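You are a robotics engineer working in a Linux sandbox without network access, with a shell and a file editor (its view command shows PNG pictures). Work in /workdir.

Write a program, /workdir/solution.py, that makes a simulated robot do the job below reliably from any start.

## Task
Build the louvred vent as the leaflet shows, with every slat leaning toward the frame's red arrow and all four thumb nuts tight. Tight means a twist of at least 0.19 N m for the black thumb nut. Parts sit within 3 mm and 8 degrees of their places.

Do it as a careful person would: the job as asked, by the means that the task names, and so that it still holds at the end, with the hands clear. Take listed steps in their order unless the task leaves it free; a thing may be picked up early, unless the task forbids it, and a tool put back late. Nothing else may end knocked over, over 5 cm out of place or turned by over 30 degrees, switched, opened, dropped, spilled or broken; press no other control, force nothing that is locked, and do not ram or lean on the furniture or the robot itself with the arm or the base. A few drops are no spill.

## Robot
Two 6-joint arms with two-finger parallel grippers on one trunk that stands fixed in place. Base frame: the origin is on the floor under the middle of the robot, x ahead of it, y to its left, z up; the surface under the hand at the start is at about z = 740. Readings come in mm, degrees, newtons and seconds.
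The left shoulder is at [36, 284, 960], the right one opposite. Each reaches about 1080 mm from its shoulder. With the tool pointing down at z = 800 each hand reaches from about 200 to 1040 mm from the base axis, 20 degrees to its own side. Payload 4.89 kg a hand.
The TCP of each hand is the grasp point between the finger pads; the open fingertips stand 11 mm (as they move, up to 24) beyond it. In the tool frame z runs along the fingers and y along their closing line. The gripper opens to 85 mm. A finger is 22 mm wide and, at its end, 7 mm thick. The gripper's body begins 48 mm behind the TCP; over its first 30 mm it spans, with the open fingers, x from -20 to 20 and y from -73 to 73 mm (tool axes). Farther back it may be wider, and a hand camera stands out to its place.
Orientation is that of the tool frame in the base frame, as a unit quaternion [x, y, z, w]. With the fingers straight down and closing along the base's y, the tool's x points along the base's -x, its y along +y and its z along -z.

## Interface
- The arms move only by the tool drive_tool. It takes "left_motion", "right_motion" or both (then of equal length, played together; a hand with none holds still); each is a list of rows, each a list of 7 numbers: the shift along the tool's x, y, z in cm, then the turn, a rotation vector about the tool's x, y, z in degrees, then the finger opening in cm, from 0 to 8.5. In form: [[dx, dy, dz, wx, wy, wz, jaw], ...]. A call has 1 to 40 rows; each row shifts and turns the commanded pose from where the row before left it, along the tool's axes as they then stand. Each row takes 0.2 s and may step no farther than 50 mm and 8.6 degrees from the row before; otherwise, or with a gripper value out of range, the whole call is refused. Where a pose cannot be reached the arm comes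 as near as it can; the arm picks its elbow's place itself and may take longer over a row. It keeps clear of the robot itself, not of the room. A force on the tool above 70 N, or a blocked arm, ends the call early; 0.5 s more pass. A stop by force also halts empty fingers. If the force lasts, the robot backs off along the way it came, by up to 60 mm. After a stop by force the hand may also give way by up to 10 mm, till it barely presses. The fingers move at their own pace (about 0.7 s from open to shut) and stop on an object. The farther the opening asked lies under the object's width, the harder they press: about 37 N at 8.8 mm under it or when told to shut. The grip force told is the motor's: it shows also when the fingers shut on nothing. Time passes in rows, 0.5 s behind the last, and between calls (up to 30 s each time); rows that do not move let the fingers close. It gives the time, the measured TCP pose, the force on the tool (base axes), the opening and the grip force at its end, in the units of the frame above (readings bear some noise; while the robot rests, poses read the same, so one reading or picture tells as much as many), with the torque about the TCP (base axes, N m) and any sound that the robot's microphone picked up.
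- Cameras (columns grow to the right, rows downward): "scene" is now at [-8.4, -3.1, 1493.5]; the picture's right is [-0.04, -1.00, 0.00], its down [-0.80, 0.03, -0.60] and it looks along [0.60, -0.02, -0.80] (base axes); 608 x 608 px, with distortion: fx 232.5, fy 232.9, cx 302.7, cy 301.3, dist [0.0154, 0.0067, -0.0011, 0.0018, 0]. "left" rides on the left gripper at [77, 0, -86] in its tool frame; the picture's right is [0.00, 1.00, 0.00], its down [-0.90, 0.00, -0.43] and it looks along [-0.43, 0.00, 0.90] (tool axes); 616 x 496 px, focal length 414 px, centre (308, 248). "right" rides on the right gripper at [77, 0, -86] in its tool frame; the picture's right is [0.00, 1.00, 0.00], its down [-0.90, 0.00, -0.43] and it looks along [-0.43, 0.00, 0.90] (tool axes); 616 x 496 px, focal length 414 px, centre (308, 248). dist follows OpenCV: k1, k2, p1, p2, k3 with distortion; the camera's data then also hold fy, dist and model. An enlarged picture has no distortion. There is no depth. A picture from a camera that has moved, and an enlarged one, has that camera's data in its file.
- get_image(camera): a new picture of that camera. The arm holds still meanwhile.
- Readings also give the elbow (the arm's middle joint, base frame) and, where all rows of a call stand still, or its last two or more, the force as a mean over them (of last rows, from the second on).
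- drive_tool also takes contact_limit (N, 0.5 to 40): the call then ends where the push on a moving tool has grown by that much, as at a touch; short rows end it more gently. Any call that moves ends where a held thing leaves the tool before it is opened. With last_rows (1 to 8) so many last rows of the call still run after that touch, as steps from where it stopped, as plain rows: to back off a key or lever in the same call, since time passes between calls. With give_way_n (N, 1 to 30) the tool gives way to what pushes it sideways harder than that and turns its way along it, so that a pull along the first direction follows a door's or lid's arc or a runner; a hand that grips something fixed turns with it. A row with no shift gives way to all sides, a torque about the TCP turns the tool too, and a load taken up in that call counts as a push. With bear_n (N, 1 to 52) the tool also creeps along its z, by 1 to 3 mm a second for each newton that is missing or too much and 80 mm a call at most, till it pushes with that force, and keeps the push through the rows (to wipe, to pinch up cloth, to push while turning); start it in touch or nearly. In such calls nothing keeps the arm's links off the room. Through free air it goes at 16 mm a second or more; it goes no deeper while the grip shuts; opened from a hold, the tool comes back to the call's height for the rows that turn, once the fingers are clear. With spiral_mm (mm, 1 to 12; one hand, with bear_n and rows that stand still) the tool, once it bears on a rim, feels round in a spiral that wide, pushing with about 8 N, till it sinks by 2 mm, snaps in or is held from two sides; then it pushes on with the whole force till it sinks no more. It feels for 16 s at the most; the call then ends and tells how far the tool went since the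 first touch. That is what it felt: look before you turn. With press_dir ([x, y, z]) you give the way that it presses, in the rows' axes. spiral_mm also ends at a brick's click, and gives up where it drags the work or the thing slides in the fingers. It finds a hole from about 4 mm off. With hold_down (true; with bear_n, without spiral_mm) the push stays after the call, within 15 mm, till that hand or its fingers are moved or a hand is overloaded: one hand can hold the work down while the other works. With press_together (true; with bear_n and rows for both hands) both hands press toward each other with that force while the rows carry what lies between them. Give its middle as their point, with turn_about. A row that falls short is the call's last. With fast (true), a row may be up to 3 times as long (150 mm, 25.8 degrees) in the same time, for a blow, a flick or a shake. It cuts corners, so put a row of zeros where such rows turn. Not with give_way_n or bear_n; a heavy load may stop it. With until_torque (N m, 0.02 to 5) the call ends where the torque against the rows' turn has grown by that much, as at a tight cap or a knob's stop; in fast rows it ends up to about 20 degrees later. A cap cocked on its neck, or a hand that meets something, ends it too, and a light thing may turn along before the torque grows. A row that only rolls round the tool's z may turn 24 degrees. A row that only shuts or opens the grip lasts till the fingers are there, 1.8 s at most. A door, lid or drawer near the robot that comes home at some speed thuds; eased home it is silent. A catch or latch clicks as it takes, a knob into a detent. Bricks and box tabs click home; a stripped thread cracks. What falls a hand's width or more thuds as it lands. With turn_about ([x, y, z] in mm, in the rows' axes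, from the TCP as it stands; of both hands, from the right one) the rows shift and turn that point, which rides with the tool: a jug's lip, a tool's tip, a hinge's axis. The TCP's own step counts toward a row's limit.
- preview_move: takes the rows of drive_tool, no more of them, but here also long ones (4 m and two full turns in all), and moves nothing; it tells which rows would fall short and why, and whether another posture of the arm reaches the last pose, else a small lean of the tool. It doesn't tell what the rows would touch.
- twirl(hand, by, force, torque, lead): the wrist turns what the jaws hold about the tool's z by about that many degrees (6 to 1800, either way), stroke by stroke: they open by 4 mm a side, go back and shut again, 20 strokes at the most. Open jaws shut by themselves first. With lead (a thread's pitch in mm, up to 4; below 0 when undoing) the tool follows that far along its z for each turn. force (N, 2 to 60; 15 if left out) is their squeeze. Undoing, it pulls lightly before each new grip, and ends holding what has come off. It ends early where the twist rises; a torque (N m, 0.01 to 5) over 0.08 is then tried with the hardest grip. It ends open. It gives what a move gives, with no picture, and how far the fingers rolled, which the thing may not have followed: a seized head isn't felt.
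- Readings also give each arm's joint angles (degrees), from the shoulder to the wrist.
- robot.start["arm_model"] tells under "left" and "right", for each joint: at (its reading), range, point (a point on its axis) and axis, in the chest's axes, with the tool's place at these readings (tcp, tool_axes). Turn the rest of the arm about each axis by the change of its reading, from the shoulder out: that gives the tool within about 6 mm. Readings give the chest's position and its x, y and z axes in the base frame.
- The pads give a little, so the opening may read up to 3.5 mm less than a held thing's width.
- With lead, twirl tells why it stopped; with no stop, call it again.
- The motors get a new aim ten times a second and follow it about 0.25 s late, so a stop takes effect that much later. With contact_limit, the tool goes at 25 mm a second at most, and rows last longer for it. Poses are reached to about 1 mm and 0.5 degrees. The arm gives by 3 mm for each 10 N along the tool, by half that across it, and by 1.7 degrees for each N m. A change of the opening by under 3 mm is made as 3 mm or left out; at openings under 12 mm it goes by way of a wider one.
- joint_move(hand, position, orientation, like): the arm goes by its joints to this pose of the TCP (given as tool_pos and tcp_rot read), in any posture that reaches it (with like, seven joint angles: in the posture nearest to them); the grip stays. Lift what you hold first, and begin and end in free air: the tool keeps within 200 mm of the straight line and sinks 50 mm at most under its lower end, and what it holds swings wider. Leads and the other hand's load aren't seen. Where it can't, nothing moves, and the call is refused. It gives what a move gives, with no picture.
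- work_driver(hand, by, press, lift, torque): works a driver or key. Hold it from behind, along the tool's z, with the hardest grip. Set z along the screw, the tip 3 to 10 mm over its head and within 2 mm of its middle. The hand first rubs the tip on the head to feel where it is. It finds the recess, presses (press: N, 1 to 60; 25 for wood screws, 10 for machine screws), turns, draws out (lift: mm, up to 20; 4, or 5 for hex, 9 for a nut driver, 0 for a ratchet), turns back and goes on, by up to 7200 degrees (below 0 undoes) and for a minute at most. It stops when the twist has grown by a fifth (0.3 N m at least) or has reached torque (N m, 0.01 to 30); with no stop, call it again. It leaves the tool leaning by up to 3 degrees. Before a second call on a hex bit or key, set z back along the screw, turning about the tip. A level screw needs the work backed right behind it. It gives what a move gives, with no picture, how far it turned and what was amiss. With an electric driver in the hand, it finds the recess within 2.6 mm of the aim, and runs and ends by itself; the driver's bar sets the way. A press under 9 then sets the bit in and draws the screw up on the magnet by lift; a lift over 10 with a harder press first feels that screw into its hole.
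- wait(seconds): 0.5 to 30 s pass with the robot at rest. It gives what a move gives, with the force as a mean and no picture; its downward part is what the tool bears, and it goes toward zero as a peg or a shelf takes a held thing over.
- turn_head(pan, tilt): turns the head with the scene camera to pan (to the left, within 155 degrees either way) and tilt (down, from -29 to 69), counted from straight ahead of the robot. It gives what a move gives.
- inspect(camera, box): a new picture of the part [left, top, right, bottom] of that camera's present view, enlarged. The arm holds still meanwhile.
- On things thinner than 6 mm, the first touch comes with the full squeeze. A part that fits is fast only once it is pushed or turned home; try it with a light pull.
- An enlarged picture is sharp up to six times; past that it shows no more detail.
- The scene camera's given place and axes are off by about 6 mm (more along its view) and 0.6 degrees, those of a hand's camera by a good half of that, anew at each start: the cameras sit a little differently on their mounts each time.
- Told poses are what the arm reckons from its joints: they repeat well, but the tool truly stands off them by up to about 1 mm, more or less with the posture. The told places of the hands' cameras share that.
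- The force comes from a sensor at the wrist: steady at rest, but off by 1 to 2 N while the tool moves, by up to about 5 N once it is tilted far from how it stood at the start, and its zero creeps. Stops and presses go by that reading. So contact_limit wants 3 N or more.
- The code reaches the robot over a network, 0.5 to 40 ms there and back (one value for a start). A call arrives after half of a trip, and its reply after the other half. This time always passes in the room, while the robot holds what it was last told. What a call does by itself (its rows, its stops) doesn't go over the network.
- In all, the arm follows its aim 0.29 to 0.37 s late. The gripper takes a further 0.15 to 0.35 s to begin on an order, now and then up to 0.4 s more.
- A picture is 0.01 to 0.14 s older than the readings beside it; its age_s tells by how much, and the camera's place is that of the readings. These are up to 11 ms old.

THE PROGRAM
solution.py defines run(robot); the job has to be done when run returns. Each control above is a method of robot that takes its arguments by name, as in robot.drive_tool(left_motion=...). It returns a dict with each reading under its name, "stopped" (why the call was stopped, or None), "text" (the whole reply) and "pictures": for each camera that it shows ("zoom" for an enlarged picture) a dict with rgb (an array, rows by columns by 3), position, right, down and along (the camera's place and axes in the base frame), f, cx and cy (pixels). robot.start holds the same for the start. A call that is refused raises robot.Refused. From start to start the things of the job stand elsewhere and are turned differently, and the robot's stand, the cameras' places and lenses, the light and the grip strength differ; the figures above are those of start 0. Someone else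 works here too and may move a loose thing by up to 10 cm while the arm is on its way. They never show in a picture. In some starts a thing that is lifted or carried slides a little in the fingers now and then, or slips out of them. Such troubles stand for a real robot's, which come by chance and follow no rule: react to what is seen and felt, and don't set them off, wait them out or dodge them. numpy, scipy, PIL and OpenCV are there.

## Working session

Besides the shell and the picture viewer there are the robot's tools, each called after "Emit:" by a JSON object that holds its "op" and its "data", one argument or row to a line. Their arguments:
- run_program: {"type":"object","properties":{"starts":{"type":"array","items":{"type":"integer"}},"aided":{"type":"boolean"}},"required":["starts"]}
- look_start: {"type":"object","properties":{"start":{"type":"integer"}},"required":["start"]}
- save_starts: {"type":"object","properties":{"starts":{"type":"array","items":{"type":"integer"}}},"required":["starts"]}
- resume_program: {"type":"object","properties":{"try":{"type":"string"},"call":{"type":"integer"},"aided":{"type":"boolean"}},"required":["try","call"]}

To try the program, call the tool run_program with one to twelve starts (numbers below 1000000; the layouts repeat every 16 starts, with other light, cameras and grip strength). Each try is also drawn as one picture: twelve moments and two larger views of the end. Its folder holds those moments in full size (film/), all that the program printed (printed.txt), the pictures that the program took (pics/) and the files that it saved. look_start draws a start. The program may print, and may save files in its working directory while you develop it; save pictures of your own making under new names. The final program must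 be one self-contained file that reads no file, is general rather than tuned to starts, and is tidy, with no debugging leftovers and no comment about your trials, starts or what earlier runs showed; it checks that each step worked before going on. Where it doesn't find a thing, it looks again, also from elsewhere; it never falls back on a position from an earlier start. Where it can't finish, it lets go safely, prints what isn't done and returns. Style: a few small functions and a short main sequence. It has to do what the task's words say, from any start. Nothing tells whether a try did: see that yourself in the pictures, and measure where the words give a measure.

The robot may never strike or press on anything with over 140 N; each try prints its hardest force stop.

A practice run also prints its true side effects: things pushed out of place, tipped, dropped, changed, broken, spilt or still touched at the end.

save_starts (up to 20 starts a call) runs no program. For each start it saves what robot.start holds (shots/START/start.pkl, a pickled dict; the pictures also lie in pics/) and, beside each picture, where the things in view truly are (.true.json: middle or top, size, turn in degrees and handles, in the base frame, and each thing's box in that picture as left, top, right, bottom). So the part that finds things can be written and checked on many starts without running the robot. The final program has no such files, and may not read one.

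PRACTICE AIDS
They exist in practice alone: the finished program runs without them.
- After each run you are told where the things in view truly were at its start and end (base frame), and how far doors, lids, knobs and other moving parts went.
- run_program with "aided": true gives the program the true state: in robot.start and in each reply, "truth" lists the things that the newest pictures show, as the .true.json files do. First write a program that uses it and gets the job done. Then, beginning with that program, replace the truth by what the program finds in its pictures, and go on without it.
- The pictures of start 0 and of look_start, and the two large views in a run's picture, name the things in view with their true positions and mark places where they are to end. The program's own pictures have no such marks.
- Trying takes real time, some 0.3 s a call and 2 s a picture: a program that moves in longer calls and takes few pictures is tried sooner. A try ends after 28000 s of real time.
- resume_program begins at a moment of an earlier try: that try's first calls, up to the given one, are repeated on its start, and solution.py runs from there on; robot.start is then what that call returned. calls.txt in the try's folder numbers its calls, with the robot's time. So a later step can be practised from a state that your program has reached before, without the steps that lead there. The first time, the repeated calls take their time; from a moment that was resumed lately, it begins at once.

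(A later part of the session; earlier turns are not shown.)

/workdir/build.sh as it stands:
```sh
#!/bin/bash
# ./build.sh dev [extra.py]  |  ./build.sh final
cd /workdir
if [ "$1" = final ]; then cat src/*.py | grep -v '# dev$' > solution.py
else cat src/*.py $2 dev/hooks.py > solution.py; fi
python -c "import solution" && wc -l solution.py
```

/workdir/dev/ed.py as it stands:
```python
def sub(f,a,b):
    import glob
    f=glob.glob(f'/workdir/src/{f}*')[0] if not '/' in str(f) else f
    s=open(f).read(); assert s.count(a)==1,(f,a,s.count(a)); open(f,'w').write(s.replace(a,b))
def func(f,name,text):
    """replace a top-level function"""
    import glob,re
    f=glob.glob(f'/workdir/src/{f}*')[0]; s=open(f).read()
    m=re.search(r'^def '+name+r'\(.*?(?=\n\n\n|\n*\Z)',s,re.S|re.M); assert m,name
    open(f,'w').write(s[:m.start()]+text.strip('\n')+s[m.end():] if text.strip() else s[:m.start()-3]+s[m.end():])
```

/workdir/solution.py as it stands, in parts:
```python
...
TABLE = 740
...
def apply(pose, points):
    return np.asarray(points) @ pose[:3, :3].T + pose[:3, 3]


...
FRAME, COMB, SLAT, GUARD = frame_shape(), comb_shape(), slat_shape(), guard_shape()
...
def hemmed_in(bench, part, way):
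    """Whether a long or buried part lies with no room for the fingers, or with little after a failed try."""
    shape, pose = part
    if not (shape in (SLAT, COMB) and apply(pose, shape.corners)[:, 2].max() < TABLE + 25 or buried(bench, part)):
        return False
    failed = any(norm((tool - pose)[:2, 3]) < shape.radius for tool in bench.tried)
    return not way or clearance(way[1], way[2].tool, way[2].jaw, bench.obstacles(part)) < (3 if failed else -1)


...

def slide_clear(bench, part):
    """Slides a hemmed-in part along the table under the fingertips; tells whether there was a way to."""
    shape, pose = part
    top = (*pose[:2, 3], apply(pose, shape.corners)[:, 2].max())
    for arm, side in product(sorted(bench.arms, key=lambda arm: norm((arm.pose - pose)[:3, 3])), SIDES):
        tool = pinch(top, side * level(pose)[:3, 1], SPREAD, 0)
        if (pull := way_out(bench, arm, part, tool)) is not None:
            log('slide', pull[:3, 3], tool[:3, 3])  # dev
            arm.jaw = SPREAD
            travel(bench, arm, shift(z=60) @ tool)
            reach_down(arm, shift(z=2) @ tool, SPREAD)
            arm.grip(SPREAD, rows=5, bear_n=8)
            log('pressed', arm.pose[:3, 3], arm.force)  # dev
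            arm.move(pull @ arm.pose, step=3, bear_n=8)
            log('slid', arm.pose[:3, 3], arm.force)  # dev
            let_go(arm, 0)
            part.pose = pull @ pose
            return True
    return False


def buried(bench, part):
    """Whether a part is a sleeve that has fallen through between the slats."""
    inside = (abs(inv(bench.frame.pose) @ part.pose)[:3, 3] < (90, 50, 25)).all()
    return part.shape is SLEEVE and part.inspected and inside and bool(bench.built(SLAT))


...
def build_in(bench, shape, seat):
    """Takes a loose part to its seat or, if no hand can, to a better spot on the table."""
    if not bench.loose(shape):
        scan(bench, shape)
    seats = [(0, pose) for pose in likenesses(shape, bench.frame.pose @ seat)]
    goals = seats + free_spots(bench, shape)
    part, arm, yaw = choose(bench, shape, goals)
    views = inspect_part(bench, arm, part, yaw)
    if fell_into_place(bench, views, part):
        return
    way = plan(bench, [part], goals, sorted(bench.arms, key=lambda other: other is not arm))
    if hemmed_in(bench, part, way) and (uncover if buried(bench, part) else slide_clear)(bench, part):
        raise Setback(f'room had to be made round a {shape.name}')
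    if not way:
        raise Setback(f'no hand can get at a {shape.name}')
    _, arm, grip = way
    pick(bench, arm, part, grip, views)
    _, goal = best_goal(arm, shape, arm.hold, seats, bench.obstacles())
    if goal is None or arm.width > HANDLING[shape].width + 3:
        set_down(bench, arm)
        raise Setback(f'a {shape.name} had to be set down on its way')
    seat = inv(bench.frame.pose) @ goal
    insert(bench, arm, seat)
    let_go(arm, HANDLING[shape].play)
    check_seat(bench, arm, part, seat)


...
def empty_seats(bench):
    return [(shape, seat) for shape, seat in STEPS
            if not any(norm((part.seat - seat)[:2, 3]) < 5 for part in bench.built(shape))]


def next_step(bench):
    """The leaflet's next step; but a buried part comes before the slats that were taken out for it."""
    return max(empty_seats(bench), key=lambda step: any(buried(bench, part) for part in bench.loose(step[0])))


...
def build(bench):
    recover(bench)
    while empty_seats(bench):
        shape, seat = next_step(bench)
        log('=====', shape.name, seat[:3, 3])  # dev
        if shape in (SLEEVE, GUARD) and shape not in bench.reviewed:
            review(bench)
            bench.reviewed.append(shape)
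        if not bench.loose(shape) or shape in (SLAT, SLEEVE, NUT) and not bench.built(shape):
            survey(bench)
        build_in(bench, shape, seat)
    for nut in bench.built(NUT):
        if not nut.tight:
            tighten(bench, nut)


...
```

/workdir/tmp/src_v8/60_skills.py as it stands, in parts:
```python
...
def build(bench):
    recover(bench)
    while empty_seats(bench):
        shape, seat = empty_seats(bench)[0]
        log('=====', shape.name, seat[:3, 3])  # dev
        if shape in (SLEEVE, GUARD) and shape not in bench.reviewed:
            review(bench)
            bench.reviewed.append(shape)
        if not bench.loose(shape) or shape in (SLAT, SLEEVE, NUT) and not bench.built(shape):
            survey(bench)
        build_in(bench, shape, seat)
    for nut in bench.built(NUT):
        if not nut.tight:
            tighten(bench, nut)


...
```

```bash
cd /workdir && cat src/40_bench.py src/25_survey.py
```

```text
# ---------------------------------------------------------------- what is where

CLEAR = TABLE + 90


class Bench:
    """The robot's arms and what it knows of the table."""

    def __init__(self, robot):
        self.robot, self.arms = robot, [Arm(robot, 'left'), Arm(robot, 'right')]
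        self.things, self.tried, self.missed, self.reviewed = [], [], [], []
        self.cast, self.front = cast_of(robot.start['pictures']['scene']), 0
        self.scene_error = self.overview = None

    @property
    def frame(self):
        for thing in self.things:
            if thing.shape is FRAME:
                return thing
        raise Setback('the frame is not in sight')

    def loose(self, *shapes):
        return [thing for thing in self.things if thing.shape in shapes and thing.seat is None]

    def built(self, *shapes):
        return [thing for thing in self.things if thing.shape in shapes and thing.seat is not None]

    def besides(self, *things):
        return [thing for thing in self.things if thing not in (*things, *(arm.load for arm in self.arms))]

    def obstacles(self, *ignored):
        return np.vstack([np.zeros((0, 3))] + [apply(pose, shape.points) for shape, pose in self.besides(*ignored)])

    def misses(self, shape, pose):
        """How often a part that seemed to be there has proved not to be."""
        return sum(kind is shape and norm((place - pose)[:3, 3]) < 5 for kind, place in self.missed)

    def nearer_arm(self, point):
        return min(self.arms, key=lambda arm: norm(arm.base - point) + norm(arm.pose[:3, 3] - point) / 4)

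    def move_frame(self, pose):
        self.frame.pose = pose
        for thing in self.built(*COUNTS):
            thing.pose = pose @ thing.seat


def clearance(arm, tool, jaw, points):
    """How near the hand or the wrist comes to any of the points; below zero also if it is too near the table."""
    body = [*hand_shape(jaw).solids, *WRIST]
    joints = np.linspace(arm.base + arm.posture(tool)[0], apply(tool, (0, 0, -242)), 3)
    if min(joints[:, 2].min() - 75, *(apply(tool, solid.corners)[:, 2].min() for solid in body)) < TABLE + 1:
        return -9
    high = points[points[:, 2] > joints[:, 2].min() - 110]
    points = apply(inv(tool), points)
    points = points[(abs(points[:, 0]) < 115) & (abs(points[:, 1]) < 95) & (points[:, 2] < 45)]
    return min(gap(pads_shape(jaw).solids + body, points), norm(high - joints[:, None], axis=2).min(initial=999) - 80)


def lowest(arm, tool):
    """The height of the lowest bit of the fingers or of what they hold."""
    tips = pads_shape(round(arm.jaw)).bottom(tool)
    return min(tips, arm.load.shape.bottom(tool @ arm.hold)) if arm.load else tips


def travel(bench, arm, goal):
    """Takes a hand to a pose: over the things on the table, round the leaflet and with the other arm away."""
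    for other in bench.arms:
        if other is not arm and goal is not arm.home:
            park(bench, other)
    start, end = (shift(z=max(0, CLEAR - lowest(arm, tool))) @ tool for tool in (arm.pose, goal))
    tall = bench.obstacles(*(thing for thing in bench.things if thing.shape is not LEAFLET))
    for back in 0, 50, 100, 150, 200:
        route = [shift(-back if tool[0, 3] > 650 else 0) @ tool for tool in (start, end)]
        poses = arm.path(*route, 25)[:-1]
        if all(clearance(arm, tool, 85, tall) > 5 for tool in poses) and not (arm.load and any(
                gap(arm.load.shape.solids, apply(inv(tool @ arm.hold), tall)) < 10 for tool in poses)):
            break
    for way in [start, *(route if back else []), end, goal], [goal]:
        if stop := arm.move(*way, step=24 if arm.load else 45):
            raise Setback(f'the {arm.side} hand was stopped on its way: {stop}')
        if norm((goal - arm.pose)[:3, 3]) < 12:
            return
    raise Setback(f'the {arm.side} hand does not reach {goal[:3, 3].round()}')


def park(bench, arm):
    if norm(arm.pose[:3, 3] - arm.home[:3, 3]) > 20:
        travel(bench, arm, arm.home)


def vantage(bench, arm, point, distance, yaw, pitch):
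    """A free tool pose, near the given yaw, from which the hand's camera looks down at a point."""
    x, y = unit((point - arm.base)[:2])
    points, ways = bench.obstacles(), product(range(0, 49, 12), range(-150, 181, 30))
    for slant, swing in sorted(ways, key=lambda way: 5 * way[0] + abs(way[1])):
        tool = (shift(*point) @ turn(slant * y, -slant * x) @ turn(z=yaw + swing) @ DOWN @ turn(y=-pitch)
                @ shift(z=-distance) @ turn(y=-4) @ turn(z=90) @ inv(MOUNT))
        if arm.reaches(tool) and clearance(arm, tool, 85, points) > 20:
            return tool
    raise Setback(f'the {arm.side} hand has no view of {point.round()}')


def look_at(bench, arm, point, distance, yaw=None, pitches=(8, 30)):
    """Brings the open hand over a point and takes a picture from each of several angles."""
    arm.jaw, views = 85, []
    for pitch in pitches:
        yaw = lean_and_yaw(arm.pose)[1] if yaw is None or views else yaw
        travel(bench, arm, vantage(bench, arm, np.array(point), distance, yaw, pitch))
        views.append(arm.view())
    return views


def close_views(bench, arm, thing, yaw=None, pitches=(8, 30)):
    return look_at(bench, arm, thing.pose[:3, 3], max(210, 2.2 * thing.shape.radius), yaw, pitches)


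def overlook(bench):
    """Takes the arms out of the way and a sharp picture of the whole table."""
    for arm in bench.arms:
        park(bench, arm)
    scene, tiles = bench.robot.get_image(camera='scene')['pictures']['scene'], []
    spots = [(900, y, 290) for y in (420, -50, -520)] + [(540, y, 215) for y in (480, 130, -220, -570)]
    for x, y, half in spots:
        right, down, along = apply(inv(camera_pose(scene)), [x, y, TABLE])
        window = [int(np.clip(scene['c' + axis] + scene['f'] * (at + side * half) / along, 0, len(scene['rgb'])))
                  for side in SIDES for axis, at in (('x', right), ('y', down))]
        picture = bench.robot.inspect(camera='scene', box=window)['pictures']['zoom']
        tiles.append(view_of(picture, bench.cast, camera_pose(picture)))
    return top_view(tiles)


def track_frame(bench, view):
    """Finds the frame again, by the silhouette of all that is built, if it has been moved far."""
    before, (pose, match) = bench.frame.pose, frame_fit(bench, [view])
    log('overview frame', match)  # dev
    if match < .55:
        solids = [TRAY] + [Solid(apply(part.seat, part.shape.corners)) for part in bench.built(COMB, GUARD)]
        guessed = [before @ turn(z=yaw) for yaw in range(-45, 46, 3)]
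        bench.move_frame(best(slide(view, Shape('vent', ('grey', solids)), guessed, 130)))
        pose, match = max((pose, match), frame_fit(bench, [view]), key=lambda found: found[1])
    bench.move_frame(pose if match > .5 and norm((pose - before)[:3, 3]) > 4 else before)


def survey(bench):
    """Checks that the known things are still where they were, and finds the others."""
    view = bench.overview = overlook(bench)
    view.camera = bench.scene_error @ view.camera
    bench.front = front_edge(view)
    track_frame(bench, view)
    for arm in bench.arms:
        if arm.load:
            arm.load.pose = arm.pose @ arm.hold
    for thing in bench.besides(*bench.loose(FRAME, RACK, PLATE), *bench.built(*COUNTS)):
        if thing in bench.missed or not refit(bench, [view], thing, .4 if thing.inspected else .55):
            bench.things.remove(thing)
    search(view, bench.things)
    bench.things = [thing for thing in bench.things if thing.inspected or not bench.misses(*thing)]
    log('survey', ' '.join(f'{shape.name}:{len(bench.loose(shape))}' for shape in COUNTS))  # dev
    for thing in bench.things: thing.seat is None and log('found', thing)  # dev
    show('survey', view, bench.things)  # dev


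def refit(bench, views, thing, least, slack=.05):
    """Corrects a loose thing's pose a little, if it shows well enough; tells whether it does."""
    pose, match = fit(views, *thing, (2, 2, slack, .05, slack, 1), bench.besides(thing))
    if match > least:
        thing.pose = pose
    return match > least


def refit_around(bench, views, point, radius, *ignored):
    for thing in bench.besides(*bench.loose(FRAME, LEAFLET), *bench.built(*COUNTS), *ignored):
        if norm(thing.pose[:3, 3] - point) < thing.shape.radius + radius:
            refit(bench, views, thing, .6, 4 if thing.shape in (SLAT, SLEEVE, NUT) else .05)


def look_for(bench, shape, spots):
    """Looks round spots with a hand's camera for a part that isn't known yet; tells whether one was found."""
    found = []
    for x, y in spots:
        spot = np.array([x, y, TABLE + 20])
        views = look_at(bench, bench.nearer_arm(spot), spot, 290)
        refit_around(bench, views, spot, 100)
        pose, match = locate(views, shape, (spot, spot + (0, 0, 1)), 90, bench.besides())
        log('look for', Thing(shape, pose), match)  # dev
        show('lookfor', views, [(shape, pose)])  # dev
        if match > .45 and pose[0, 3] > bench.front:
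            match -= .12 * bench.misses(shape, pose)
            found.append((match, Thing(shape, pose, inspected=True)))
            if match > .62:
                break
    bench.things += [best(found)] if found else []
    return bool(found)


def scan(bench, shape):
    """Looks over the table with the hands' cameras for a part that the head can't see."""
    hiding = [apply(thing.pose, spot)[:2] for kind, spots in (
        (FRAME, [(-65, 0, 0), (65, 0, 0)]), (PLATE, [(0, -55, 0), (0, 55, 0)]), (GUARD, [(0, -60, 0), (0, 60, 0)]),
        (RACK, [(0, -65, 0), (0, 65, 0)])) for thing in bench.loose(kind) for spot in spots]
    doubtful = [pose[:2, 3] for kind, pose in bench.missed if kind is shape]
    if not look_for(bench, shape, [*doubtful, *hiding, *product((850, 690, 530), range(-560, 561, 160))]):
        raise Setback(f'no loose {shape.name} is in sight')


def prepare(bench):
    """Finds the frame and tunes all three cameras on it."""
    bench.things = []
    bench.robot.turn_head(pan=0, tilt=48)
    search(overlook(bench), bench.things, [LEAFLET, FRAME])
    if not bench.loose(FRAME):
        scan(bench, FRAME)
        bench.frame.pose, _ = fit([overlook(bench)], *bench.frame, (30, 30, 9, .6, .6, 9), reaches=(24, 12, 6, 3, 2))
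    first_seen = bench.frame.pose
    bench.frame.pose = on_table(first_seen)
    for arm in bench.arms:
        views = [close_views(bench, arm, bench.frame, yaw * arm.sign, [8])[0] for yaw in (-100, -10, 80)]
        bench.frame.pose, match = calibrate(arm, views, best(slide(views[1], FRAME, [bench.frame.pose], 60)))
        show('calibration', views, [bench.frame])  # dev
        if match < .65:
            raise Setback(f'the frame does not show clearly to the {arm.side} hand')
    seen, match = fit([overlook(bench)], FRAME, first_seen, (5, 5, 3, .2, .2, 2))
    if match < .6 or norm((seen - first_seen)[:3, 3]) > 4:
        raise Setback('the frame was moved')
    bench.scene_error = bench.frame.pose @ inv(seen)


def inspect_part(bench, arm, part, yaw):
    """Looks at a loose part from close by, from a second side if need be, to settle how it lies; gives the pictures."""
    shape, ray = part.shape, (bench.overview.camera[:3, 3], part.pose[:3, 3])
    for _ in range(2):
        views = close_views(bench, arm, part, yaw)
        known = part.pose, best(slide(views[0], shape, [part.pose], 10))
        pose, match = locate(views, shape, ray, 12, bench.besides(part), known)
        log('inspect', Thing(shape, pose), match)  # dev
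        show('inspect', views, [(shape, pose)])  # dev
        if match > (.42 if shape.period else .47):
            part.pose, part.inspected = pose, True
            refit_around(bench, views, pose[:3, 3], shape.radius + 20, part)
            return views
        yaw = arm.side_yaw(arm.pose)
    part.inspected = False
    bench.missed.append(part)
    raise Setback(f'the {shape.name} is not where it was')


def frame_fit(bench, views):
    """The frame's pose in the views, and its match. It is taken to have moved only where that shows clearly."""
    riders = [(thing.shape, thing.seat) for thing in bench.built(GUARD, NUT) or bench.built(COMB)]
    others = [thing for thing in bench.things if thing is not bench.frame]
    still, moved = (fit(views, *bench.frame, (far, far, .02, .02, .02, yaw), others, riders=riders, reaches=reaches)
                    for far, yaw, reaches in ((.7, .07, (4, 2)), (4, 1.5, (16, 8, 4, 2))))
    return moved if moved[1] > still[1] + .05 else still


def check_frame(bench, views):
    """Follows small moves of the frame."""
    pose, match = frame_fit(bench, views)
    log('frame', offset(level(pose), bench.frame.pose, pose), match, Thing(FRAME, pose))  # dev
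    if match < .25:
        raise Setback('the frame is not where it was')
    if match > .35:
        bench.move_frame(pose)


# ---------------------------------------------------------------- finding things on the table

WOOD = np.float32([190, 165, 125])


def balanced(rgb):
    """The picture with exposure and colour cast set so that the table has its usual colour."""
    red, green, blue = np.moveaxis(rgb[::4, ::4].astype('f4'), 2, 0)
    wood = (red > 1.2 * blue) & (green > 1.12 * blue) & (red > 70)
    return rgb * (WOOD / np.median(rgb[::4, ::4][wood], 0) if wood.mean() > .05 else 1)


def camera_pose(picture):
    pose = shift(*picture['position'])
    axes = np.transpose([picture['right'], picture['down'], picture['along']])
    pose[:3, :3] = Rotation.from_matrix(axes).as_matrix()
    return pose


def cast_of(picture):
    """A camera's colour cast, from the warmer half of what it shows of the table."""
    view = View(picture['rgb'], camera_pose(picture), picture['f'], (picture['cx'], picture['cy']))
    pixels = view.pixels(apply(inv(view.camera), list(product(range(450, 900, 10), range(-550, 550, 10), [TABLE]))))
    colours = view.rgb[tuple(np.int32(pixels[view.shows(pixels)]).T[::-1])]
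    warmth = colours[:, 1] - colours[:, 2]
    return np.median(colours[warmth >= np.median(warmth)], 0) / WOOD


def view_of(picture, cast, camera, blockers=()):
    centre = picture['cx'] - .5, picture['cy'] - .5
    return View(balanced(picture['rgb'] / cast), camera, picture['f'], centre, blockers)


def top_view(views):
    """Views from one place joined into one that looks straight down, a millimetre to the pixel."""
    eye = views[0].camera[:3, 3]
    camera, focal = shift(*eye) @ turn(x=180) @ turn(z=90), eye[2] - TABLE
    centre, size = (720 - eye[1], 1200 - eye[0]), (1560, 900)
    total, weight = 0, 1e-20
    for view in views:
        warp = lens(focal, *centre) @ (inv(camera) @ view.camera)[:3, :3] @ inv(lens(view.focal, *view.centre))
        blend = np.outer(*map(np.hanning, view.rgb.shape[:2])) ** 2
        for shape, pose in view.blockers:
            blend *= ~cover(view, shape.solids, pose)
        tile = cv2.warpPerspective(np.dstack([view.rgb * blend[..., None], blend]).astype('f4'), warp, size)
        total, weight = total + tile[..., :3], weight + tile[..., 3:]
    return View(total / weight, camera, focal, centre, views[0].blockers)


def lens(focal, cx, cy):
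    return np.array([[focal, 0, cx], [0, focal, cy], [0, 0, 1]])


class Thing:
    """Something on the table. A part that is built in has a seat: its pose on the frame."""

    def __init__(self, shape, pose, inspected=False):
        self.shape, self.pose, self.inspected = shape, pose, inspected
        self.seat, self.tight = None, False

    def __getitem__(self, index):
        return (self.shape, self.pose)[index]


def colour_masks(view):
    """The pixels of each colour within the table's edges."""
    red, green, blue = np.moveaxis(cv2.GaussianBlur(view.rgb, (0, 0), 1), 2, 0)
    brown, teal, dark = (blue < .76 * red - 3) & (green > .6 * red), green + blue > 2.3 * red + 25, green < 105
    plain = ~teal & ~brown & (red > 0)
    lit = cv2.erode(np.uint8(brown & (red > 140)), np.ones((5, 5)))
    border = max(cv2.findContours(lit, cv2.RETR_EXTERNAL, cv2.CHAIN_APPROX_SIMPLE)[0], key=cv2.contourArea)
    table = cv2.fillConvexPoly(np.zeros_like(lit), cv2.convexHull(border), 1) > 0
    _, labels, boxes, _ = cv2.connectedComponentsWithStats(np.uint8(dark))
    masks = {'brown': brown, 'teal': teal, 'red': red > green + 70, 'silver': plain & ~dark, 'dark': plain & dark,
             'white': plain & (blue > 165), 'grey': plain & (85 < green) & (green < 190) & (blue > .87 * red),
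             'speck': (boxes[:, 2:4].max(1) < 10)[labels]}
    return {colour: mask & table for colour, mask in masks.items()}


def front_edge(view):
    """The x at which the table begins: the longest line across the view where its top gives way to its darker face."""
    blue = cv2.GaussianBlur(view.rgb[..., 2], (0, 0), 1)
    darker = (blue[4:] < .88 * blue[:-4]) & (blue[4:] > 20) & colour_masks(view)['brown'][:-4]
    way, angle = cv2.HoughLines(np.uint8(darker), 1, .002, 1, min_theta=1.5, max_theta=1.64)[0, 0]
    column = view.centre[0]
    return view.point(np.array([column, (way - column * np.cos(angle)) / np.sin(angle)]), TABLE)[0]


def guesses(view, shape, rests, ray, margin, within):
    """For each way that a shape may lie, and either way round, its likeliest pose near a line of sight."""
    for rest in rests:
        x, y, _ = ray[0] + (ray[1] - ray[0]) * (rest[2, 3] - ray[0][2]) / (ray[1] - ray[0])[2]
        span = shape.period if abs(rest[2, 2]) > .9999 else 360
        yaws = np.linspace(0, span, max(1, round(span * min(shape.radius, 150) / 380)), endpoint=False)
        scored = slide(view, shape, [shift(x, y) @ turn(z=yaw) @ rest for yaw in yaws], margin, within)
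        winner = best(scored)
        yield winner
        if span == 360:
            yield best([entry for entry in scored if entry[1][:3, 1] @ winner[:3, 1] < 0])


def likeliest(views, shape, fits, others):
    """Of several fits, the one that explains most of the edges in the views; earlier ones are favoured."""
    scored = []
    for rank, (pose, match) in enumerate(fits):
        seen, whole = (sum(len(points) for view in views for _, points, _ in outline(view, shape, pose, hiding))
                       for hiding in (others, ()))
        match *= min(1, 2.5 * seen / (whole + 1))
        scored.append(((match - .3) * seen ** .7 * .97 ** min(rank, 4), (pose, match)))
    return best(scored)


def identify(view, shape, blob, others):
    """The pose at which a shape explains a patch of the view from above, and its match."""
    spots = np.argwhere(blob)[:, ::-1]
    ray = view.camera[:3, 3], view.point(spots[norm(spots - spots.mean(0), axis=1).argmin()], TABLE)
    spread = {SLAT: (9, 9, .3, 1, 10, 9), FRAME: (30, 30, 9, .6, .6, 9)}.get(shape, (30, 30, .1, .05, .05, 9))
    reaches = (24, 12, 6, 3, 2)[0 if shape.radius > 130 else 2:]
    return likeliest([view], shape, [fit([view], shape, guess, spread, others, reaches=reaches) for guess in guesses(
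        view, shape, shape.rests, ray, shape.radius + 5, None if shape is FRAME else grown(blob, 8))], others)


def locate(views, shape, ray, margin, others, known=()):
    """How a part lies near a line of sight, from close views, and its match.

    Odd ways to lie, and poses next to the best one, are tried only if the usual ones don't explain the views well.
    """
    def starts(rests):
        return [guess for view, within in clues for guess in guesses(view, shape, rests, ray, margin, within)]

    def fits(poses, spread=(8, 8, 10, 12, 12, 8), doubt=.1):
        found = [fit(views, shape, pose, spread, others, reaches=(12, 6, 3, 2)) for pose in poses]
        return [(pose, match * possible(shape, pose, others) - doubt) for pose, match in found]

    clues = [(views[0], None)] if known else novelties(views[0], shape, others)
    usual = (5, 5, 4, 3, 10, 5) if shape is SLAT else (5, 5, 4, 1, 1, 5)
    pose, match = likeliest(views, shape, fits([*known, *starts(shape.rests)], usual, 0), others)
    if match < .62:
        odd = fits([pose], doubt=.04) + fits(starts(shape.odd_rests))
        pose, match = likeliest(views, shape, [(pose, match), *odd], others)
    for _ in range(3):
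        if shape.period and .25 < match < .7:
            pose, match = likeliest(views, shape, [(pose, match), *fits(neighbours(pose))], others)
    return pose, match


def neighbours(pose):
    return [pose @ turn(y=180)] + [near for side in SIDES for near in (
        pose @ shift(y=10 * side), shift(z=7 * side) @ pose, pose @ turn(x=5 * side), pose @ turn(y=90 * side))]


def possible(shape, pose, others):
    """Whether a part at a pose is neither in the table nor in another thing, but for a slat in the rack's slots."""
    def clashes(kind, seen):
        return (kind is shape and gap([hull(*kind.solids)], seen[None, :3, 3]) < 2
                or (shape, kind) != (SLAT, RACK) and gap(kind.solids, apply(seen, shape.points[::5])) < -3)

    return shape.bottom(pose) > TABLE - 3 and not any(clashes(kind, inv(place) @ pose) for kind, place in others)


def novelties(view, shape, others):
    """Pictures and masks in which to look for a new part: edges off the known outlines, and its unexplained colour."""
    known, rgb = [*others, *view.blockers], view.rgb
    if shape is NUT:                                            # the guard's slots and what is under them are left out
        known = [thing for thing in known if thing[0] not in (COMB, SLAT, SLEEVE)]
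        rgb = cv2.morphologyEx(rgb, cv2.MORPH_CLOSE, cv2.getStructuringElement(cv2.MORPH_ELLIPSE, (15, 15)))
    borders = sum(cv2.morphologyEx(silhouette(view, kind.solids, pose), cv2.MORPH_GRADIENT, np.ones((7, 7)))
                  for kind, pose in known)
    patches = unexplained(view, colour_masks(view), {kind: colour for kind, colour, *_ in SIGNS}[shape], known)
    painted = np.multiply.outer(100 * cv2.medianBlur(np.uint8(patches), 7), TINTS[shape.layers[0][0]])
    return [(View(picture, view.camera, view.focal, view.centre), within)
            for picture, within in ((rgb, np.uint8(borders == 0)), (painted, None))]


def grown(mask, margin):
    return cv2.dilate(np.uint8(mask), np.ones((2 * margin + 1,) * 2))


def cover(view, solids, pose):
    return grown(silhouette(view, solids, pose), 4) > 0


def unexplained(view, masks, colour, things):
    """The pixels of a colour that the known things don't account for."""
    free = masks[colour].copy()
    for kind, pose in things:
        free &= ~cover(view, kind.holes + kind.pins * (colour != 'speck'), pose) | masks['teal']
        if kind not in BACKDROPS.get(colour, ()):
            free &= ~cover(view, kind.solids, pose)
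    return free


def largest_patch(mask):
    _, labels = cv2.connectedComponents(grown(mask, 2))
    return mask & (labels == np.bincount(labels[mask], minlength=1).argmax())


COUNTS = {LEAFLET: 1, FRAME: 1, GUARD: 1, PLATE: 1, RACK: 1, COMB: 2, SLAT: 8, NUT: 4, SLEEVE: 4}
# What gives a shape away: a colour, the least patch of that (mm2) and the least match of the outline there.
SIGNS = [(LEAFLET, 'white', 30000, .4), (FRAME, 'red', 150, .5), (GUARD, 'grey', 8000, .5), (PLATE, 'white', 8000, .5),
         (RACK, 'white', 2500, .45), (COMB, 'dark', 2200, .45), (SLAT, 'teal', 250, .35), (NUT, 'dark', 250, .45),
         (SLEEVE, 'speck', 15, .58), (SLEEVE, 'silver', 120, .55)]
# The things against which a colour stands out.
BACKDROPS = {'dark': (FRAME, PLATE, GUARD, RACK), 'teal': (FRAME, PLATE, GUARD, RACK, COMB), 'silver': (SLAT,),
             'speck': set(COUNTS) - {LEAFLET}}


def candidates(view, shape, free, patch, least, others):
    """The matches and poses at which a shape explains patches of a mask."""
    while (blob := largest_patch(free)).sum() >= patch:
        pose, match = identify(view, shape, blob, others)
        explained = cover(view, shape.solids, pose) & free
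        if DEBUG: print('   ', shape.name, blob.sum(), pose[:3, 3], round(match, 2), explained.sum())  # dev
        if match > least and explained.sum() >= patch:
            yield match, pose
            blob = explained
        free = free & ~blob


def surfaced(view, shape, pose):
    """A pose, drawn toward the camera till it is no longer in the table."""
    sight = (view.camera - pose)[:3, 3]
    return shift(*sight * max(0, TABLE - shape.bottom(pose)) / sight[2]) @ pose


def search(view, things, shapes=COUNTS):
    """Adds to the things those that the view shows besides them, the clearest first."""
    masks = colour_masks(view)
    for shape, colour, patch, least in SIGNS:
        count = COUNTS[shape] - sum(thing.shape is shape for thing in things)
        if count <= 0 or shape not in shapes:
            continue
        free = unexplained(view, masks, colour, things)
        for match, pose in sorted(candidates(view, shape, free, patch, least, things), key=first, reverse=True):
            own = cover(view, shape.solids, pose) & free
            if count and own.sum() >= patch:
                things.append(Thing(shape, surfaced(view, shape, pose) if shape is SLAT else pose))
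                things[-1].match = match  # dev
                count, free = count - 1, free & ~own
DEBUG = False  # dev
```

```bash
cd /workdir/dev && export OMP_NUM_THREADS=1 PYTHONPATH=.:$PYTHONPATH && cp -r ../src ../tmp/src_v9a && python - <<'E'
from ed import *
func('60','buried','')
func('60','uncover','')
func('60','next_step','')
sub('60','''    """Whether a long or buried part lies with no room for the fingers, or with little after a failed try."""
    shape, pose = part
    if not (shape in (SLAT, COMB) and apply(pose, shape.corners)[:, 2].max() < TABLE + 25 or buried(bench, part)):''','''    """Whether a long part lies with no room for the fingers, or with little after a failed try."""
    shape, pose = part
    if shape not in (SLAT, COMB) or apply(pose, shape.corners)[:, 2].max() > TABLE + 25:''')
sub('60','(uncover if buried(bench, part) else slide_clear)(bench, part)','slide_clear(bench, part)')
sub('60','shape, seat = next_step(bench)','shape, seat = empty_seats(bench)[0]')
E
cd /workdir && diff -r tmp/src_v8 src; ./build.sh final; grep -nE 'log\(|show\(|DEBUG' solution.py; awk 'length>120' solution.py | head; python -m pyflakes solution.py 2>&1 | head
```

```text
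diff -r tmp/src_v8/10_shapes.py src/10_shapes.py
25c25
<         self.odd_rests = [shift(z=lift) @ self.resting(turn(y=tilt)) for lift in (4, 24, 44) for tilt in tumbles]
---
>         self.odd_rests = [shift(z=lift) @ self.resting(turn(y=tilt)) for lift in (4, 26, 52) for tilt in tumbles]
diff -r tmp/src_v8/20_vision.py src/20_vision.py
78c78,79
<     fall = np.hypot(fall, .7 * dimming) if tint == 'metal' else fall
---
>     if tint == 'metal':
>         fall = np.hypot(fall, .7 * dimming) * (view.sample('teal', spots[:, :-2]) < 25)
diff -r tmp/src_v8/25_survey.py src/25_survey.py
141c141,142
<         pose, match = likeliest(views, shape, [(pose, match), *fits(starts(shape.odd_rests))], others)
---
>         odd = fits([pose], doubt=.04) + fits(starts(shape.odd_rests))
>         pose, match = likeliest(views, shape, [(pose, match), *odd], others)
163a165,168
>     known, rgb = [*others, *view.blockers], view.rgb
>     if shape is NUT:                                            # the guard's slots and what is under them are left out
>         known = [thing for thing in known if thing[0] not in (COMB, SLAT, SLEEVE)]
>         rgb = cv2.morphologyEx(rgb, cv2.MORPH_CLOSE, cv2.getStructuringElement(cv2.MORPH_ELLIPSE, (15, 15)))
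165,167c170,171
<                   for kind, pose in [*others, *view.blockers])
<     colour = {kind: colour for kind, colour, *_ in SIGNS}[shape]
<     patches = unexplained(view, colour_masks(view), colour, [*others, *view.blockers])
---
>                   for kind, pose in known)
>     patches = unexplained(view, colour_masks(view), {kind: colour for kind, colour, *_ in SIGNS}[shape], known)
169c173,174
<     return [(view, np.uint8(borders == 0)), (View(painted, view.camera, view.focal, view.centre), None)]
---
>     return [(View(picture, view.camera, view.focal, view.centre), within)
>             for picture, within in ((rgb, np.uint8(borders == 0)), (painted, None))]
diff -r tmp/src_v8/40_bench.py src/40_bench.py
36,38c36,38
<     def was_missed(self, shape, pose):
<         """Whether a part that seemed to be there has already proved not to be."""
<         return any(kind is shape and norm((place - pose)[:3, 3]) < 5 for kind, place in self.missed)
---
>     def misses(self, shape, pose):
>         """How often a part that seemed to be there has proved not to be."""
>         return sum(kind is shape and norm((place - pose)[:3, 3]) < 5 for kind, place in self.missed)
80,83c80,85
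<     if stop := arm.move(start, *(route if back else []), end, goal, step=24 if arm.load else 45):
<         raise Setback(f'the {arm.side} hand was stopped on its way: {stop}')
<     if norm((goal - arm.pose)[:3, 3]) > 12:
<         raise Setback(f'the {arm.side} hand does not reach {goal[:3, 3].round()}')
---
>     for way in [start, *(route if back else []), end, goal], [goal]:
>         if stop := arm.move(*way, step=24 if arm.load else 45):
>             raise Setback(f'the {arm.side} hand was stopped on its way: {stop}')
>         if norm((goal - arm.pose)[:3, 3]) < 12:
>             return
>     raise Setback(f'the {arm.side} hand does not reach {goal[:3, 3].round()}')
157c159
<     bench.things = [thing for thing in bench.things if thing.inspected or not bench.was_missed(*thing)]
---
>     bench.things = [thing for thing in bench.things if thing.inspected or not bench.misses(*thing)]
177c179
< def look_for(bench, shape, spots, least=.55):
---
> def look_for(bench, shape, spots):
187c189,190
<         if match > least and pose[0, 3] > bench.front and not bench.was_missed(shape, pose):
---
>         if match > .45 and pose[0, 3] > bench.front:
>             match -= .12 * bench.misses(shape, pose)
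200,201c203,204
<     if not look_for(bench, shape, [*hiding, *product((850, 690, 530), range(-560, 561, 160))]):
<         bench.missed.clear()
---
>     doubtful = [pose[:2, 3] for kind, pose in bench.missed if kind is shape]
>     if not look_for(bench, shape, [*doubtful, *hiding, *product((850, 690, 530), range(-560, 561, 160))]):
236c239
<         if match > (.42 if shape.period else .55):
---
>         if match > (.42 if shape.period else .47):
diff -r tmp/src_v8/50_plan.py src/50_plan.py
72c72
<         for spin, flip in product(range(0, 180, 15), (0, 180) if shape is SLEEVE else (0,)):
---
>         for spin, flip, x in product(range(0, 180, 15), (0, 180) if shape is SLEEVE else (0,), (0, -6, 6)):
74,76c74,75
<             yield like, use.point, like[:3, 1], use.width
<         if shape is SLEEVE:
<             yield pose, (0, 0, 0), pose[:3, 2], 46
---
>             yield like, np.add(use.point, (x, 0, 0)), like[:3, 1], use.width
>         yield pose, (0, 0, 0), pose[:3, 2], round(np.ptp(shape.corners[:, 2]))
94c93
<             aside = abs(hold[0, 3] + ahead)
---
>             aside = abs(hold[0, 3] + ahead) / 20 + (0 if shape.period else abs(point[0]) / 2)
97c96
<                 yield Grip(lifted, hold, width, jaw, aside / 20 + slant + (11 - room + lift) / 4 + 20 * (width > 40))
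---
>                 yield Grip(lifted, hold, width, jaw, aside + slant + (11 - room + lift) / 4 + 20 * (width > 40))
164c163
<     for kind, pose in bench.besides():
---
>     for kind, pose in bench.besides() + bench.missed:
diff -r tmp/src_v8/60_skills.py src/60_skills.py
49a50,51
>         if arm.width < 1 and not grip.by_ear:
>             bench.missed.append(part)
99c101
<     for height, step in (start[2, 3] - 10, 1.2), (end + 5, 4), (end - 8, 1):
---
>     for height, step in (start[2, 3] - 10, 1.2), (end + 5, 4), (end - 16, 1):
189a192
>         bench.missed.append(Thing(shape, goal))
204c207
<     """Whether a long part lies on the table with no room for the fingers, or with little after a failed try."""
---
>     """Whether a long part lies with no room for the fingers, or with little after a failed try."""
279c282
<         raise Setback(f'a {shape.name} had to be slid clear first')
---
>         raise Setback(f'room had to be made round a {shape.name}')
382c385
<             look_for(bench, part.shape, [spot], .47 if part.shape.period else .55)
---
>             look_for(bench, part.shape, [spot])
424c427
<     while undone(bench) and stalls.count(len(undone(bench))) < 8:
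---
>     while undone(bench) and stalls.count(len(undone(bench))) < 10:
1635 solution.py
python3.13: No module named pyflakes
```

```bash
cd /workdir && cat src/30_arm.py src/50_plan.py
```

```text
# ---------------------------------------------------------------- arms

DOWN = turn(y=180)
MOUNT = shift(76.8, 0, -86.2) @ turn(y=-25.5) @ turn(z=90)


class Setback(Exception):
    """A step didn't work; the table has to be looked at again."""


def lean_and_yaw(tool):
    """A tool's attitude as a lean out of the vertical after a turn about it."""
    axis = np.array([tool[1, 2], -tool[0, 2], 0])
    lean = unit(axis) * np.degrees(np.arctan2(norm(axis), -tool[2, 2]))
    upright = turn(*-lean) @ tool @ DOWN
    return lean, np.degrees(np.arctan2(upright[1, 0], upright[0, 0]))


class Arm:
    def __init__(self, robot, side):
        self.robot, self.side, self.sign = robot, side, 1 if side == 'left' else -1
        self.base = np.array([60, 420 * self.sign, 960])
        self.home = shift(480, 580 * self.sign, 1060) @ DOWN
        self.mount, self.cast, self.jaw = MOUNT, cast_of(robot.start['pictures'][side]), 85
        self.load = self.hold = self.lost = None
        self.read(robot.start)

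    def read(self, reply):
        self.pose = shift(*reply[f'{self.side}_tool_pos'])
        self.pose[:3, :3] = Rotation.from_quat(reply[f'{self.side}_tcp_rot']).as_matrix()
        self.width, self.force, self.torque = (
            np.array(reply[f'{self.side}_{name}']) for name in ('grip_width', 'force', 'wrist_torque'))
        return reply

    @property
    def downward(self):
        return (-self.pose[2, :3]).tolist()

    def posture(self, tool):
        """For a tool pose: the way from the shoulder to the forearm's end, the wrist's roll and the arm's heading."""
        wrist = tool[:3, 3] - 242 * tool[:3, 2] - self.base
        heading = np.arctan2(wrist[1], wrist[0]) + self.sign * np.arcsin(min(1, 134 / norm(wrist[:2])))
        across = np.array([-np.sin(heading), np.cos(heading), 0])
        link = unit(np.cross(tool[:3, 2], across))
        roll = np.arctan2(-tool[:3, 1] @ link, -tool[:3, 0] @ link)
        return wrist + 134 * self.sign * across - 100 * link, np.degrees(roll), np.degrees(heading)

    def side_yaw(self, tool):
        """A yaw about square to that of a tool pose, on the side to which the wrist can roll."""
        return lean_and_yaw(tool)[1] - 80 * np.sign(self.posture(tool)[1])

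    def reaches(self, tool, spare=0):
        stretch, roll, _ = self.posture(tool)
        return 200 < norm(stretch) < 810 - spare and abs(roll) < 170 - 2 * spare and tool[2, 2] < -.5

    def path(self, start, goal, step=45):
        """Poses on the straight way to a goal, rolling the way that the wrist can."""
        (lean, yaw), (goal_lean, goal_yaw) = lean_and_yaw(start), lean_and_yaw(goal)
        swing = sum(self.posture(goal)[1:]) - sum(self.posture(start)[1:])
        swing += wrapped(goal_yaw - yaw - swing)
        way, tilt = goal[:3, 3] - start[:3, 3], goal_lean - lean
        count = int(max(norm(way) / step, (abs(swing) + norm(tilt)) / 8.4)) + 1
        return [shift(*start[:3, 3] + t * way) @ turn(*lean + t * tilt) @ turn(z=yaw + t * swing) @ DOWN
                for t in np.arange(1, count + 1) / count]

    def drive(self, steps, **limits):
        """Plays steps of the tool; tells why they were stopped, if they were."""
        rows = [[*map(float, [*step[:3, 3] / 10, *turn_of(step), self.jaw / 10])] for step in steps]
        for first in range(0, len(rows), 40):
            reply = self.read(self.robot.drive_tool(**{f'{self.side}_motion': rows[first:first + 40]}, **limits))
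            if self.load and self.width < 1:
                self.load, self.lost = None, self.load
                raise Setback(f'the {self.lost.shape.name} has slipped out')
            if reply['stopped']:
                log('stopped', self.pose[:3, 3], self.force, self.width, reply['stopped'][:60])  # dev
                return reply['stopped']
        return None

    def move(self, *goals, step=45, **limits):
        poses = [self.pose]
        for goal in goals:
            poses += self.path(poses[-1], goal, step)
        return self.drive([inv(a) @ b for a, b in zip(poses, poses[1:])], **limits)

    def settle(self, goal):
        """Takes out what is left of an error, in the whole millimetres and half degrees that the arm follows."""
        for _ in range(2):
            way, angle = goal[:3, 3] - self.pose[:3, 3], turn_of(goal @ inv(self.pose))
            error = np.array([way.round() * (abs(way) > (.65, .65, 1.5)),
                              (angle * 2).round() / 2 * (abs(angle) > (.6, .6, .33))])
            if not error.any() or abs(error).max() > 4:
                break
            self.drive([motion((error @ self.pose[:3, :3]).ravel())])

    def grip(self, jaw, rows=1, **limits):
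        self.jaw = jaw
        self.drive([np.eye(4)] * rows, **limits)

    def view(self):
        picture = self.robot.get_image(camera=self.side)['pictures'][self.side]
        tool = camera_pose(picture) @ inv(MOUNT)
        tool[:3, 3] = self.pose[:3, 3]
        fingers = [(shape(round(float(self.width), 1)), tool) for shape in (pads_shape, hand_shape)]
        return view_of(picture, self.cast, tool @ self.mount, fingers)


def calibrate(arm, views, frame):
    """Finds how the hand's camera sits, from its own fingertips and from views of the frame."""
    def poses(values):
        camera = inv(MOUNT @ motion(values[:6]))
        return [seen for tool in tools for seen in (camera @ inv(tool) @ frame @ motion(values[6:]), camera)]

    tools, values = [view.blockers[0][1] for view in views], np.zeros(12)
    for reach in 24, 24, 16, 8, 4, 2, 2:
        marks = []
        for view, tool in zip(views, tools):
            view.camera, pads = tool @ MOUNT @ motion(values[:6]), view.blockers[0][0]
            points, outward = map(np.vstack, zip(*(rim(view, pad, inv(view.camera) @ tool) for pad in pads.solids)))
            back, inner = points[:, 2].max() - points[:, 2], abs(points[:, 1]) < abs(points[:, 1]).min() + .1
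            bare = (back < 6) | inner & (back < 30)
            marks += [(view, outline(view, FRAME, frame @ motion(values[6:]))),
                      (view, [('dark', points[bare], outward[bare])])]
        values, match = solve(marks, poses, (4, 4, 6, .5, .5, .5, 20, 20, .1, .02, .02, 5), values, reach)
    arm.mount = MOUNT @ motion(values[:6])
    log('calibrated', arm.side, values, match)  # dev
    return frame @ motion(values[6:]), match


# ---------------------------------------------------------------- choosing grips

class Handling(NamedTuple):
    point: tuple        # where the part is pinched
    depth: float        # how far the fingertips reach past that point
    width: float        # how wide the part is there
    play: float         # how much wider the fingers open to let it go
    entry: float        # how far above its seat it meets the studs or the slots
    press: float        # the push that seats it, in N
    lay: tuple          # turns about its y at which it can be let go on the table, the better ones first


HANDLING = {COMB: Handling((0, 0, 0), 4, 22, 6, 61, 9, (0, 40, -40, 128, -128)),
            SLAT: Handling((6.15, 0, 14), 5, 2, 10, 14, 9, (20, 50, 80, 135)),
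            SLEEVE: Handling((0, 0, 15), 10, 14, 7, 59, 6, (90, -90, 0)),
            GUARD: Handling((0, 0, 12), 6, 18, 10, 13, 9, (0,)),
            NUT: Handling((0, 0, 3), 7, 26, 8, 5, 4, (0, 44, -44, 90, -90))}
PITCHES = (0, 15, -15, 30, -30, 45, -45, 54, -54)


class Grip(NamedTuple):
    tool: np.ndarray    # the tool's pose when the fingers shut
    hold: np.ndarray    # the part's pose in the tool after that
    width: float
    jaw: float
    cost: float
    by_ear: bool = False


def pinch(point, across, width, depth, pitch=0):
    """The tool pose that shuts on a point along a line, coming from as far above as it can, or pitched from there."""
    side = unit(np.cross(across, (0, 0, -1)))
    tool = shift(*point)
    tool[:3, :3] = np.transpose([side, across, np.cross(side, across)])
    return tool @ turn(y=pitch) @ shift(z=depth - finger_tip(width))


def raised(tool, jaw, floor):
    """A tool pose, lifted as far as it takes to keep the fingertips above a height."""
    return shift(z=max(0, floor - pads_shape(jaw).bottom(tool))) @ tool


def ear_grips(pose):
    """A slat that lies flat stands up, on its foot or on its head, between fingers that shut on one of its ears."""
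    for y, side, pitch, jaw in product((-60, 60, -64, 64, -68, 68), SIDES, (0, 12, 24, 36), (20, 16)):
        ear = level(pose @ shift(-6.15, y, -15))
        tool = pinch(ear[:3, 3], side * ear[:3, 0], 2, 6, -pitch * side * np.sign(y))
        tool = raised(tool, jaw, max(TABLE - .3, ear[2, 3] - 4.5))
        foot = apply(tool, (0, 0, finger_tip(2)))
        stood = shift(*foot - ear[:3, 3]) @ ear @ turn(y=180 * (pose[2, 2] < 0))
        hold = inv(tool) @ stood @ shift(6.15, -apply(inv(ear), foot)[1] - y, 14)
        yield Grip(tool, hold, 2, jaw, 2 + (abs(y) - 60) / 4 + (20 - jaw) / 2 + pitch / 3 + 4 * (hold[0, 3] < 0), True)


def chords(shape, pose):
    """Where a part can be pinched: a like pose of it, a point on that, the line to shut along and the width."""
    use = HANDLING[shape]
    if shape is COMB:                       # one that isn't upright is taken high up, so that it can be tipped over
        x, _, z = 7 * np.sign(pose[2, :3]) * (pose[2, 2] < .7)
        for y in range(-70, 71, 14):
            yield pose, (0, y, z), pose[:3, 0], 22
            yield pose, (x, y, 0), pose[:3, 2], 20
    elif shape.period:
        for y in range(-30, 31, 15):
            yield pose, np.add(use.point, (0, y, 0)), pose[:3, 0], use.width
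            if shape is SLAT and shape.bottom(pose) > TABLE + 1.5:
                yield pose, (0, y, 0), pose[:3, :3] @ unit(np.array([6.15, 0, 19.8])), 42
    else:
        pose = pose @ turn(z=np.degrees(np.arctan2(pose[2, 1], pose[2, 0])) * (abs(pose[2, 2]) < .98))
        for spin, flip, x in product(range(0, 180, 15), (0, 180) if shape is SLEEVE else (0,), (0, -6, 6)):
            like = pose @ turn(z=spin) @ turn(y=flip)
            yield like, np.add(use.point, (x, 0, 0)), like[:3, 1], use.width
        yield pose, (0, 0, 0), pose[:3, 2], round(np.ptp(shape.corners[:, 2]))


def grips(part):
    """The ways to take a part as it lies."""
    shape, pose = part
    if shape is SLAT and pose[2, 2] < .85:
        yield from ear_grips(pose)
    if shape is SLAT and pose[2, 2] > .99:                      # in a slot it comes free when it is plumb
        pose = pose @ shift(-6, 0, -14) @ turn(y=np.degrees(pose[2, 0])) @ shift(6, 0, 14)
    floor = max(TABLE, shape.bottom(pose)) + .7
    ahead = 42 * (shape is COMB and pose[2, 2] > .7)            # a comb's end should be under the camera
    for (like, point, across, width), side, pitch, room in product(chords(shape, pose), SIDES, PITCHES, (11, 7)):
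        if abs(across[2]) < .7:
            jaw = max(12, width + room)
            tool = pinch(apply(like, point), side * across, width, HANDLING[shape].depth, pitch)
            lifted = raised(tool, jaw, floor)
            hold, lift = inv(lifted) @ like, (lifted - tool)[2, 3]
            aside = abs(hold[0, 3] + ahead) / 20 + (0 if shape.period else abs(point[0]) / 2)
            if pads_shape(width).bottom(lifted) < apply(like, point)[2] - 3:
                slant = abs(pitch) / 15 + pitch ** 2 / 400 + 10 * abs(across[2])
                yield Grip(lifted, hold, width, jaw, aside + slant + (11 - room + lift) / 4 + 20 * (width > 40))


def tool_for(shape, pose, hold):
    """Where the tool is when the part that it holds is at a pose, or as low as combs or table let the fingers go."""
    in_comb = shape is SLAT and pose[2, 3] > TABLE + 25
    return raised(pose @ inv(hold), HANDLING[shape].width + HANDLING[shape].play, TABLE + (22 if in_comb else 1))


def likenesses(shape, pose):
    """The poses that come to the same as the given one."""
    return [pose @ turn(z=spin) for spin in range(0, 360, shape.period or 15)]


def trouble(arm, tool, jaw, points):
    """How awkward a tool pose is: infinite where it is out of reach or in the way of something."""
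    if not all(arm.reaches(shift(z=lift) @ tool, 4) for lift in (0, 85)):
        return np.inf
    room = clearance(arm, tool, jaw, points)
    return np.inf if room < -2.5 else max(0, 3 - room) ** 2 + max(0, 10 - room) / 10


def best_goal(arm, shape, hold, goals, points):
    """The cost of the cheapest goal that an arm can bring a held part to, and that goal, or None."""
    chosen, use = (np.inf, None), HANDLING[shape]
    for cost, goal in sorted(goals, key=first):
        lean = 1 + goal[2, :3] @ hold[2, :3]
        cost += 40 * lean
        if cost + .5 < chosen[0] and lean < .5:
            cost += trouble(arm, tool_for(shape, goal, hold), use.width + use.play, points) / 10
            chosen = min(chosen, (cost, goal), key=first)
    return chosen


def plan(bench, parts, goals, arms):
    """The cheapest way to bring one of the parts to one of the goals: part, arm and grip, or None."""
    options, chosen = [], (np.inf, None)
    for part in parts:
        others = bench.obstacles(part)
        for grip in grips(part):
            failed = sum(15 + 25 * (abs(tool[:3, 0] @ grip.tool[:3, 0]) > .9) for tool in bench.tried
                         if norm((tool - grip.tool)[:3, 3]) < 12)
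            for arm in arms:
                stretch = max(0, norm(grip.tool[:3, 3] - arm.base) - 750) / 80
                options.append((grip.cost + failed + stretch, part, arm, grip, others))
    for cost, part, arm, grip, others in sorted(options, key=first):
        if cost + .7 > chosen[0]:
            break
        cost += trouble(arm, grip.tool, grip.jaw, others)
        if cost + .3 < chosen[0] and clearance(arm, grip.tool, grip.jaw, apply(part.pose, part.shape.points)) > 0:
            cheap = [goal for goal in goals if cost + goal[0] < chosen[0]]
            cost += best_goal(arm, part.shape, grip.hold, cheap, others)[0]
            chosen = min(chosen, (cost, (part, arm, grip)), key=first)
    log('plan', chosen[0], chosen[1] and (chosen[1][0], chosen[1][1].side, chosen[1][2].hold[:3, 3], chosen[1][2].tool[:3, 2], chosen[1][2][2:]))  # dev
    return chosen[1]


def free_spots(bench, shape, attitudes=None):
    """Poses on bare table at which a part can be let go, the cheaper the better both hands get at them."""
    view = bench.overview
    rests = [shape.resting(attitude) for attitude in attitudes or [turn(y=tilt) for tilt in HANDLING[shape].lay]]

    def footprint(pose, points):
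        return np.int32(view.pixels(apply(inv(view.camera), apply(pose, points) * (1, 1, 0) + (0, 0, TABLE))))

    bare, spots = grown(colour_masks(view)['brown'], 2), []
    bare[footprint(shift(bench.front + 25), [(0, 0, 0)])[0, 1]:] = 0
    for kind, pose in bench.besides() + bench.missed:
        cv2.fillConvexPoly(bare, cv2.convexHull(footprint(pose, kind.corners)), 0)
    room = cv2.distanceTransform(bare, cv2.DIST_L2, 3)
    for x, y, yaw in product(range(450, 900, 40), range(-440, 441, 40), range(0, 360, 45)):
        spot = shift(x, y) @ turn(z=yaw)
        if (space := room[tuple(footprint(spot @ rests[0], shape.points[::11]).T[::-1])].min()) > 15:
            spots.append((40 + np.hypot(x - 550, 2 * y) / 100 + max(0, 55 - space) / 5, spot))
    return [(cost + 3 * rank ** 2, spot @ rest)
            for cost, spot in sorted(spots, key=first)[:100] for rank, rest in enumerate(rests)]
```

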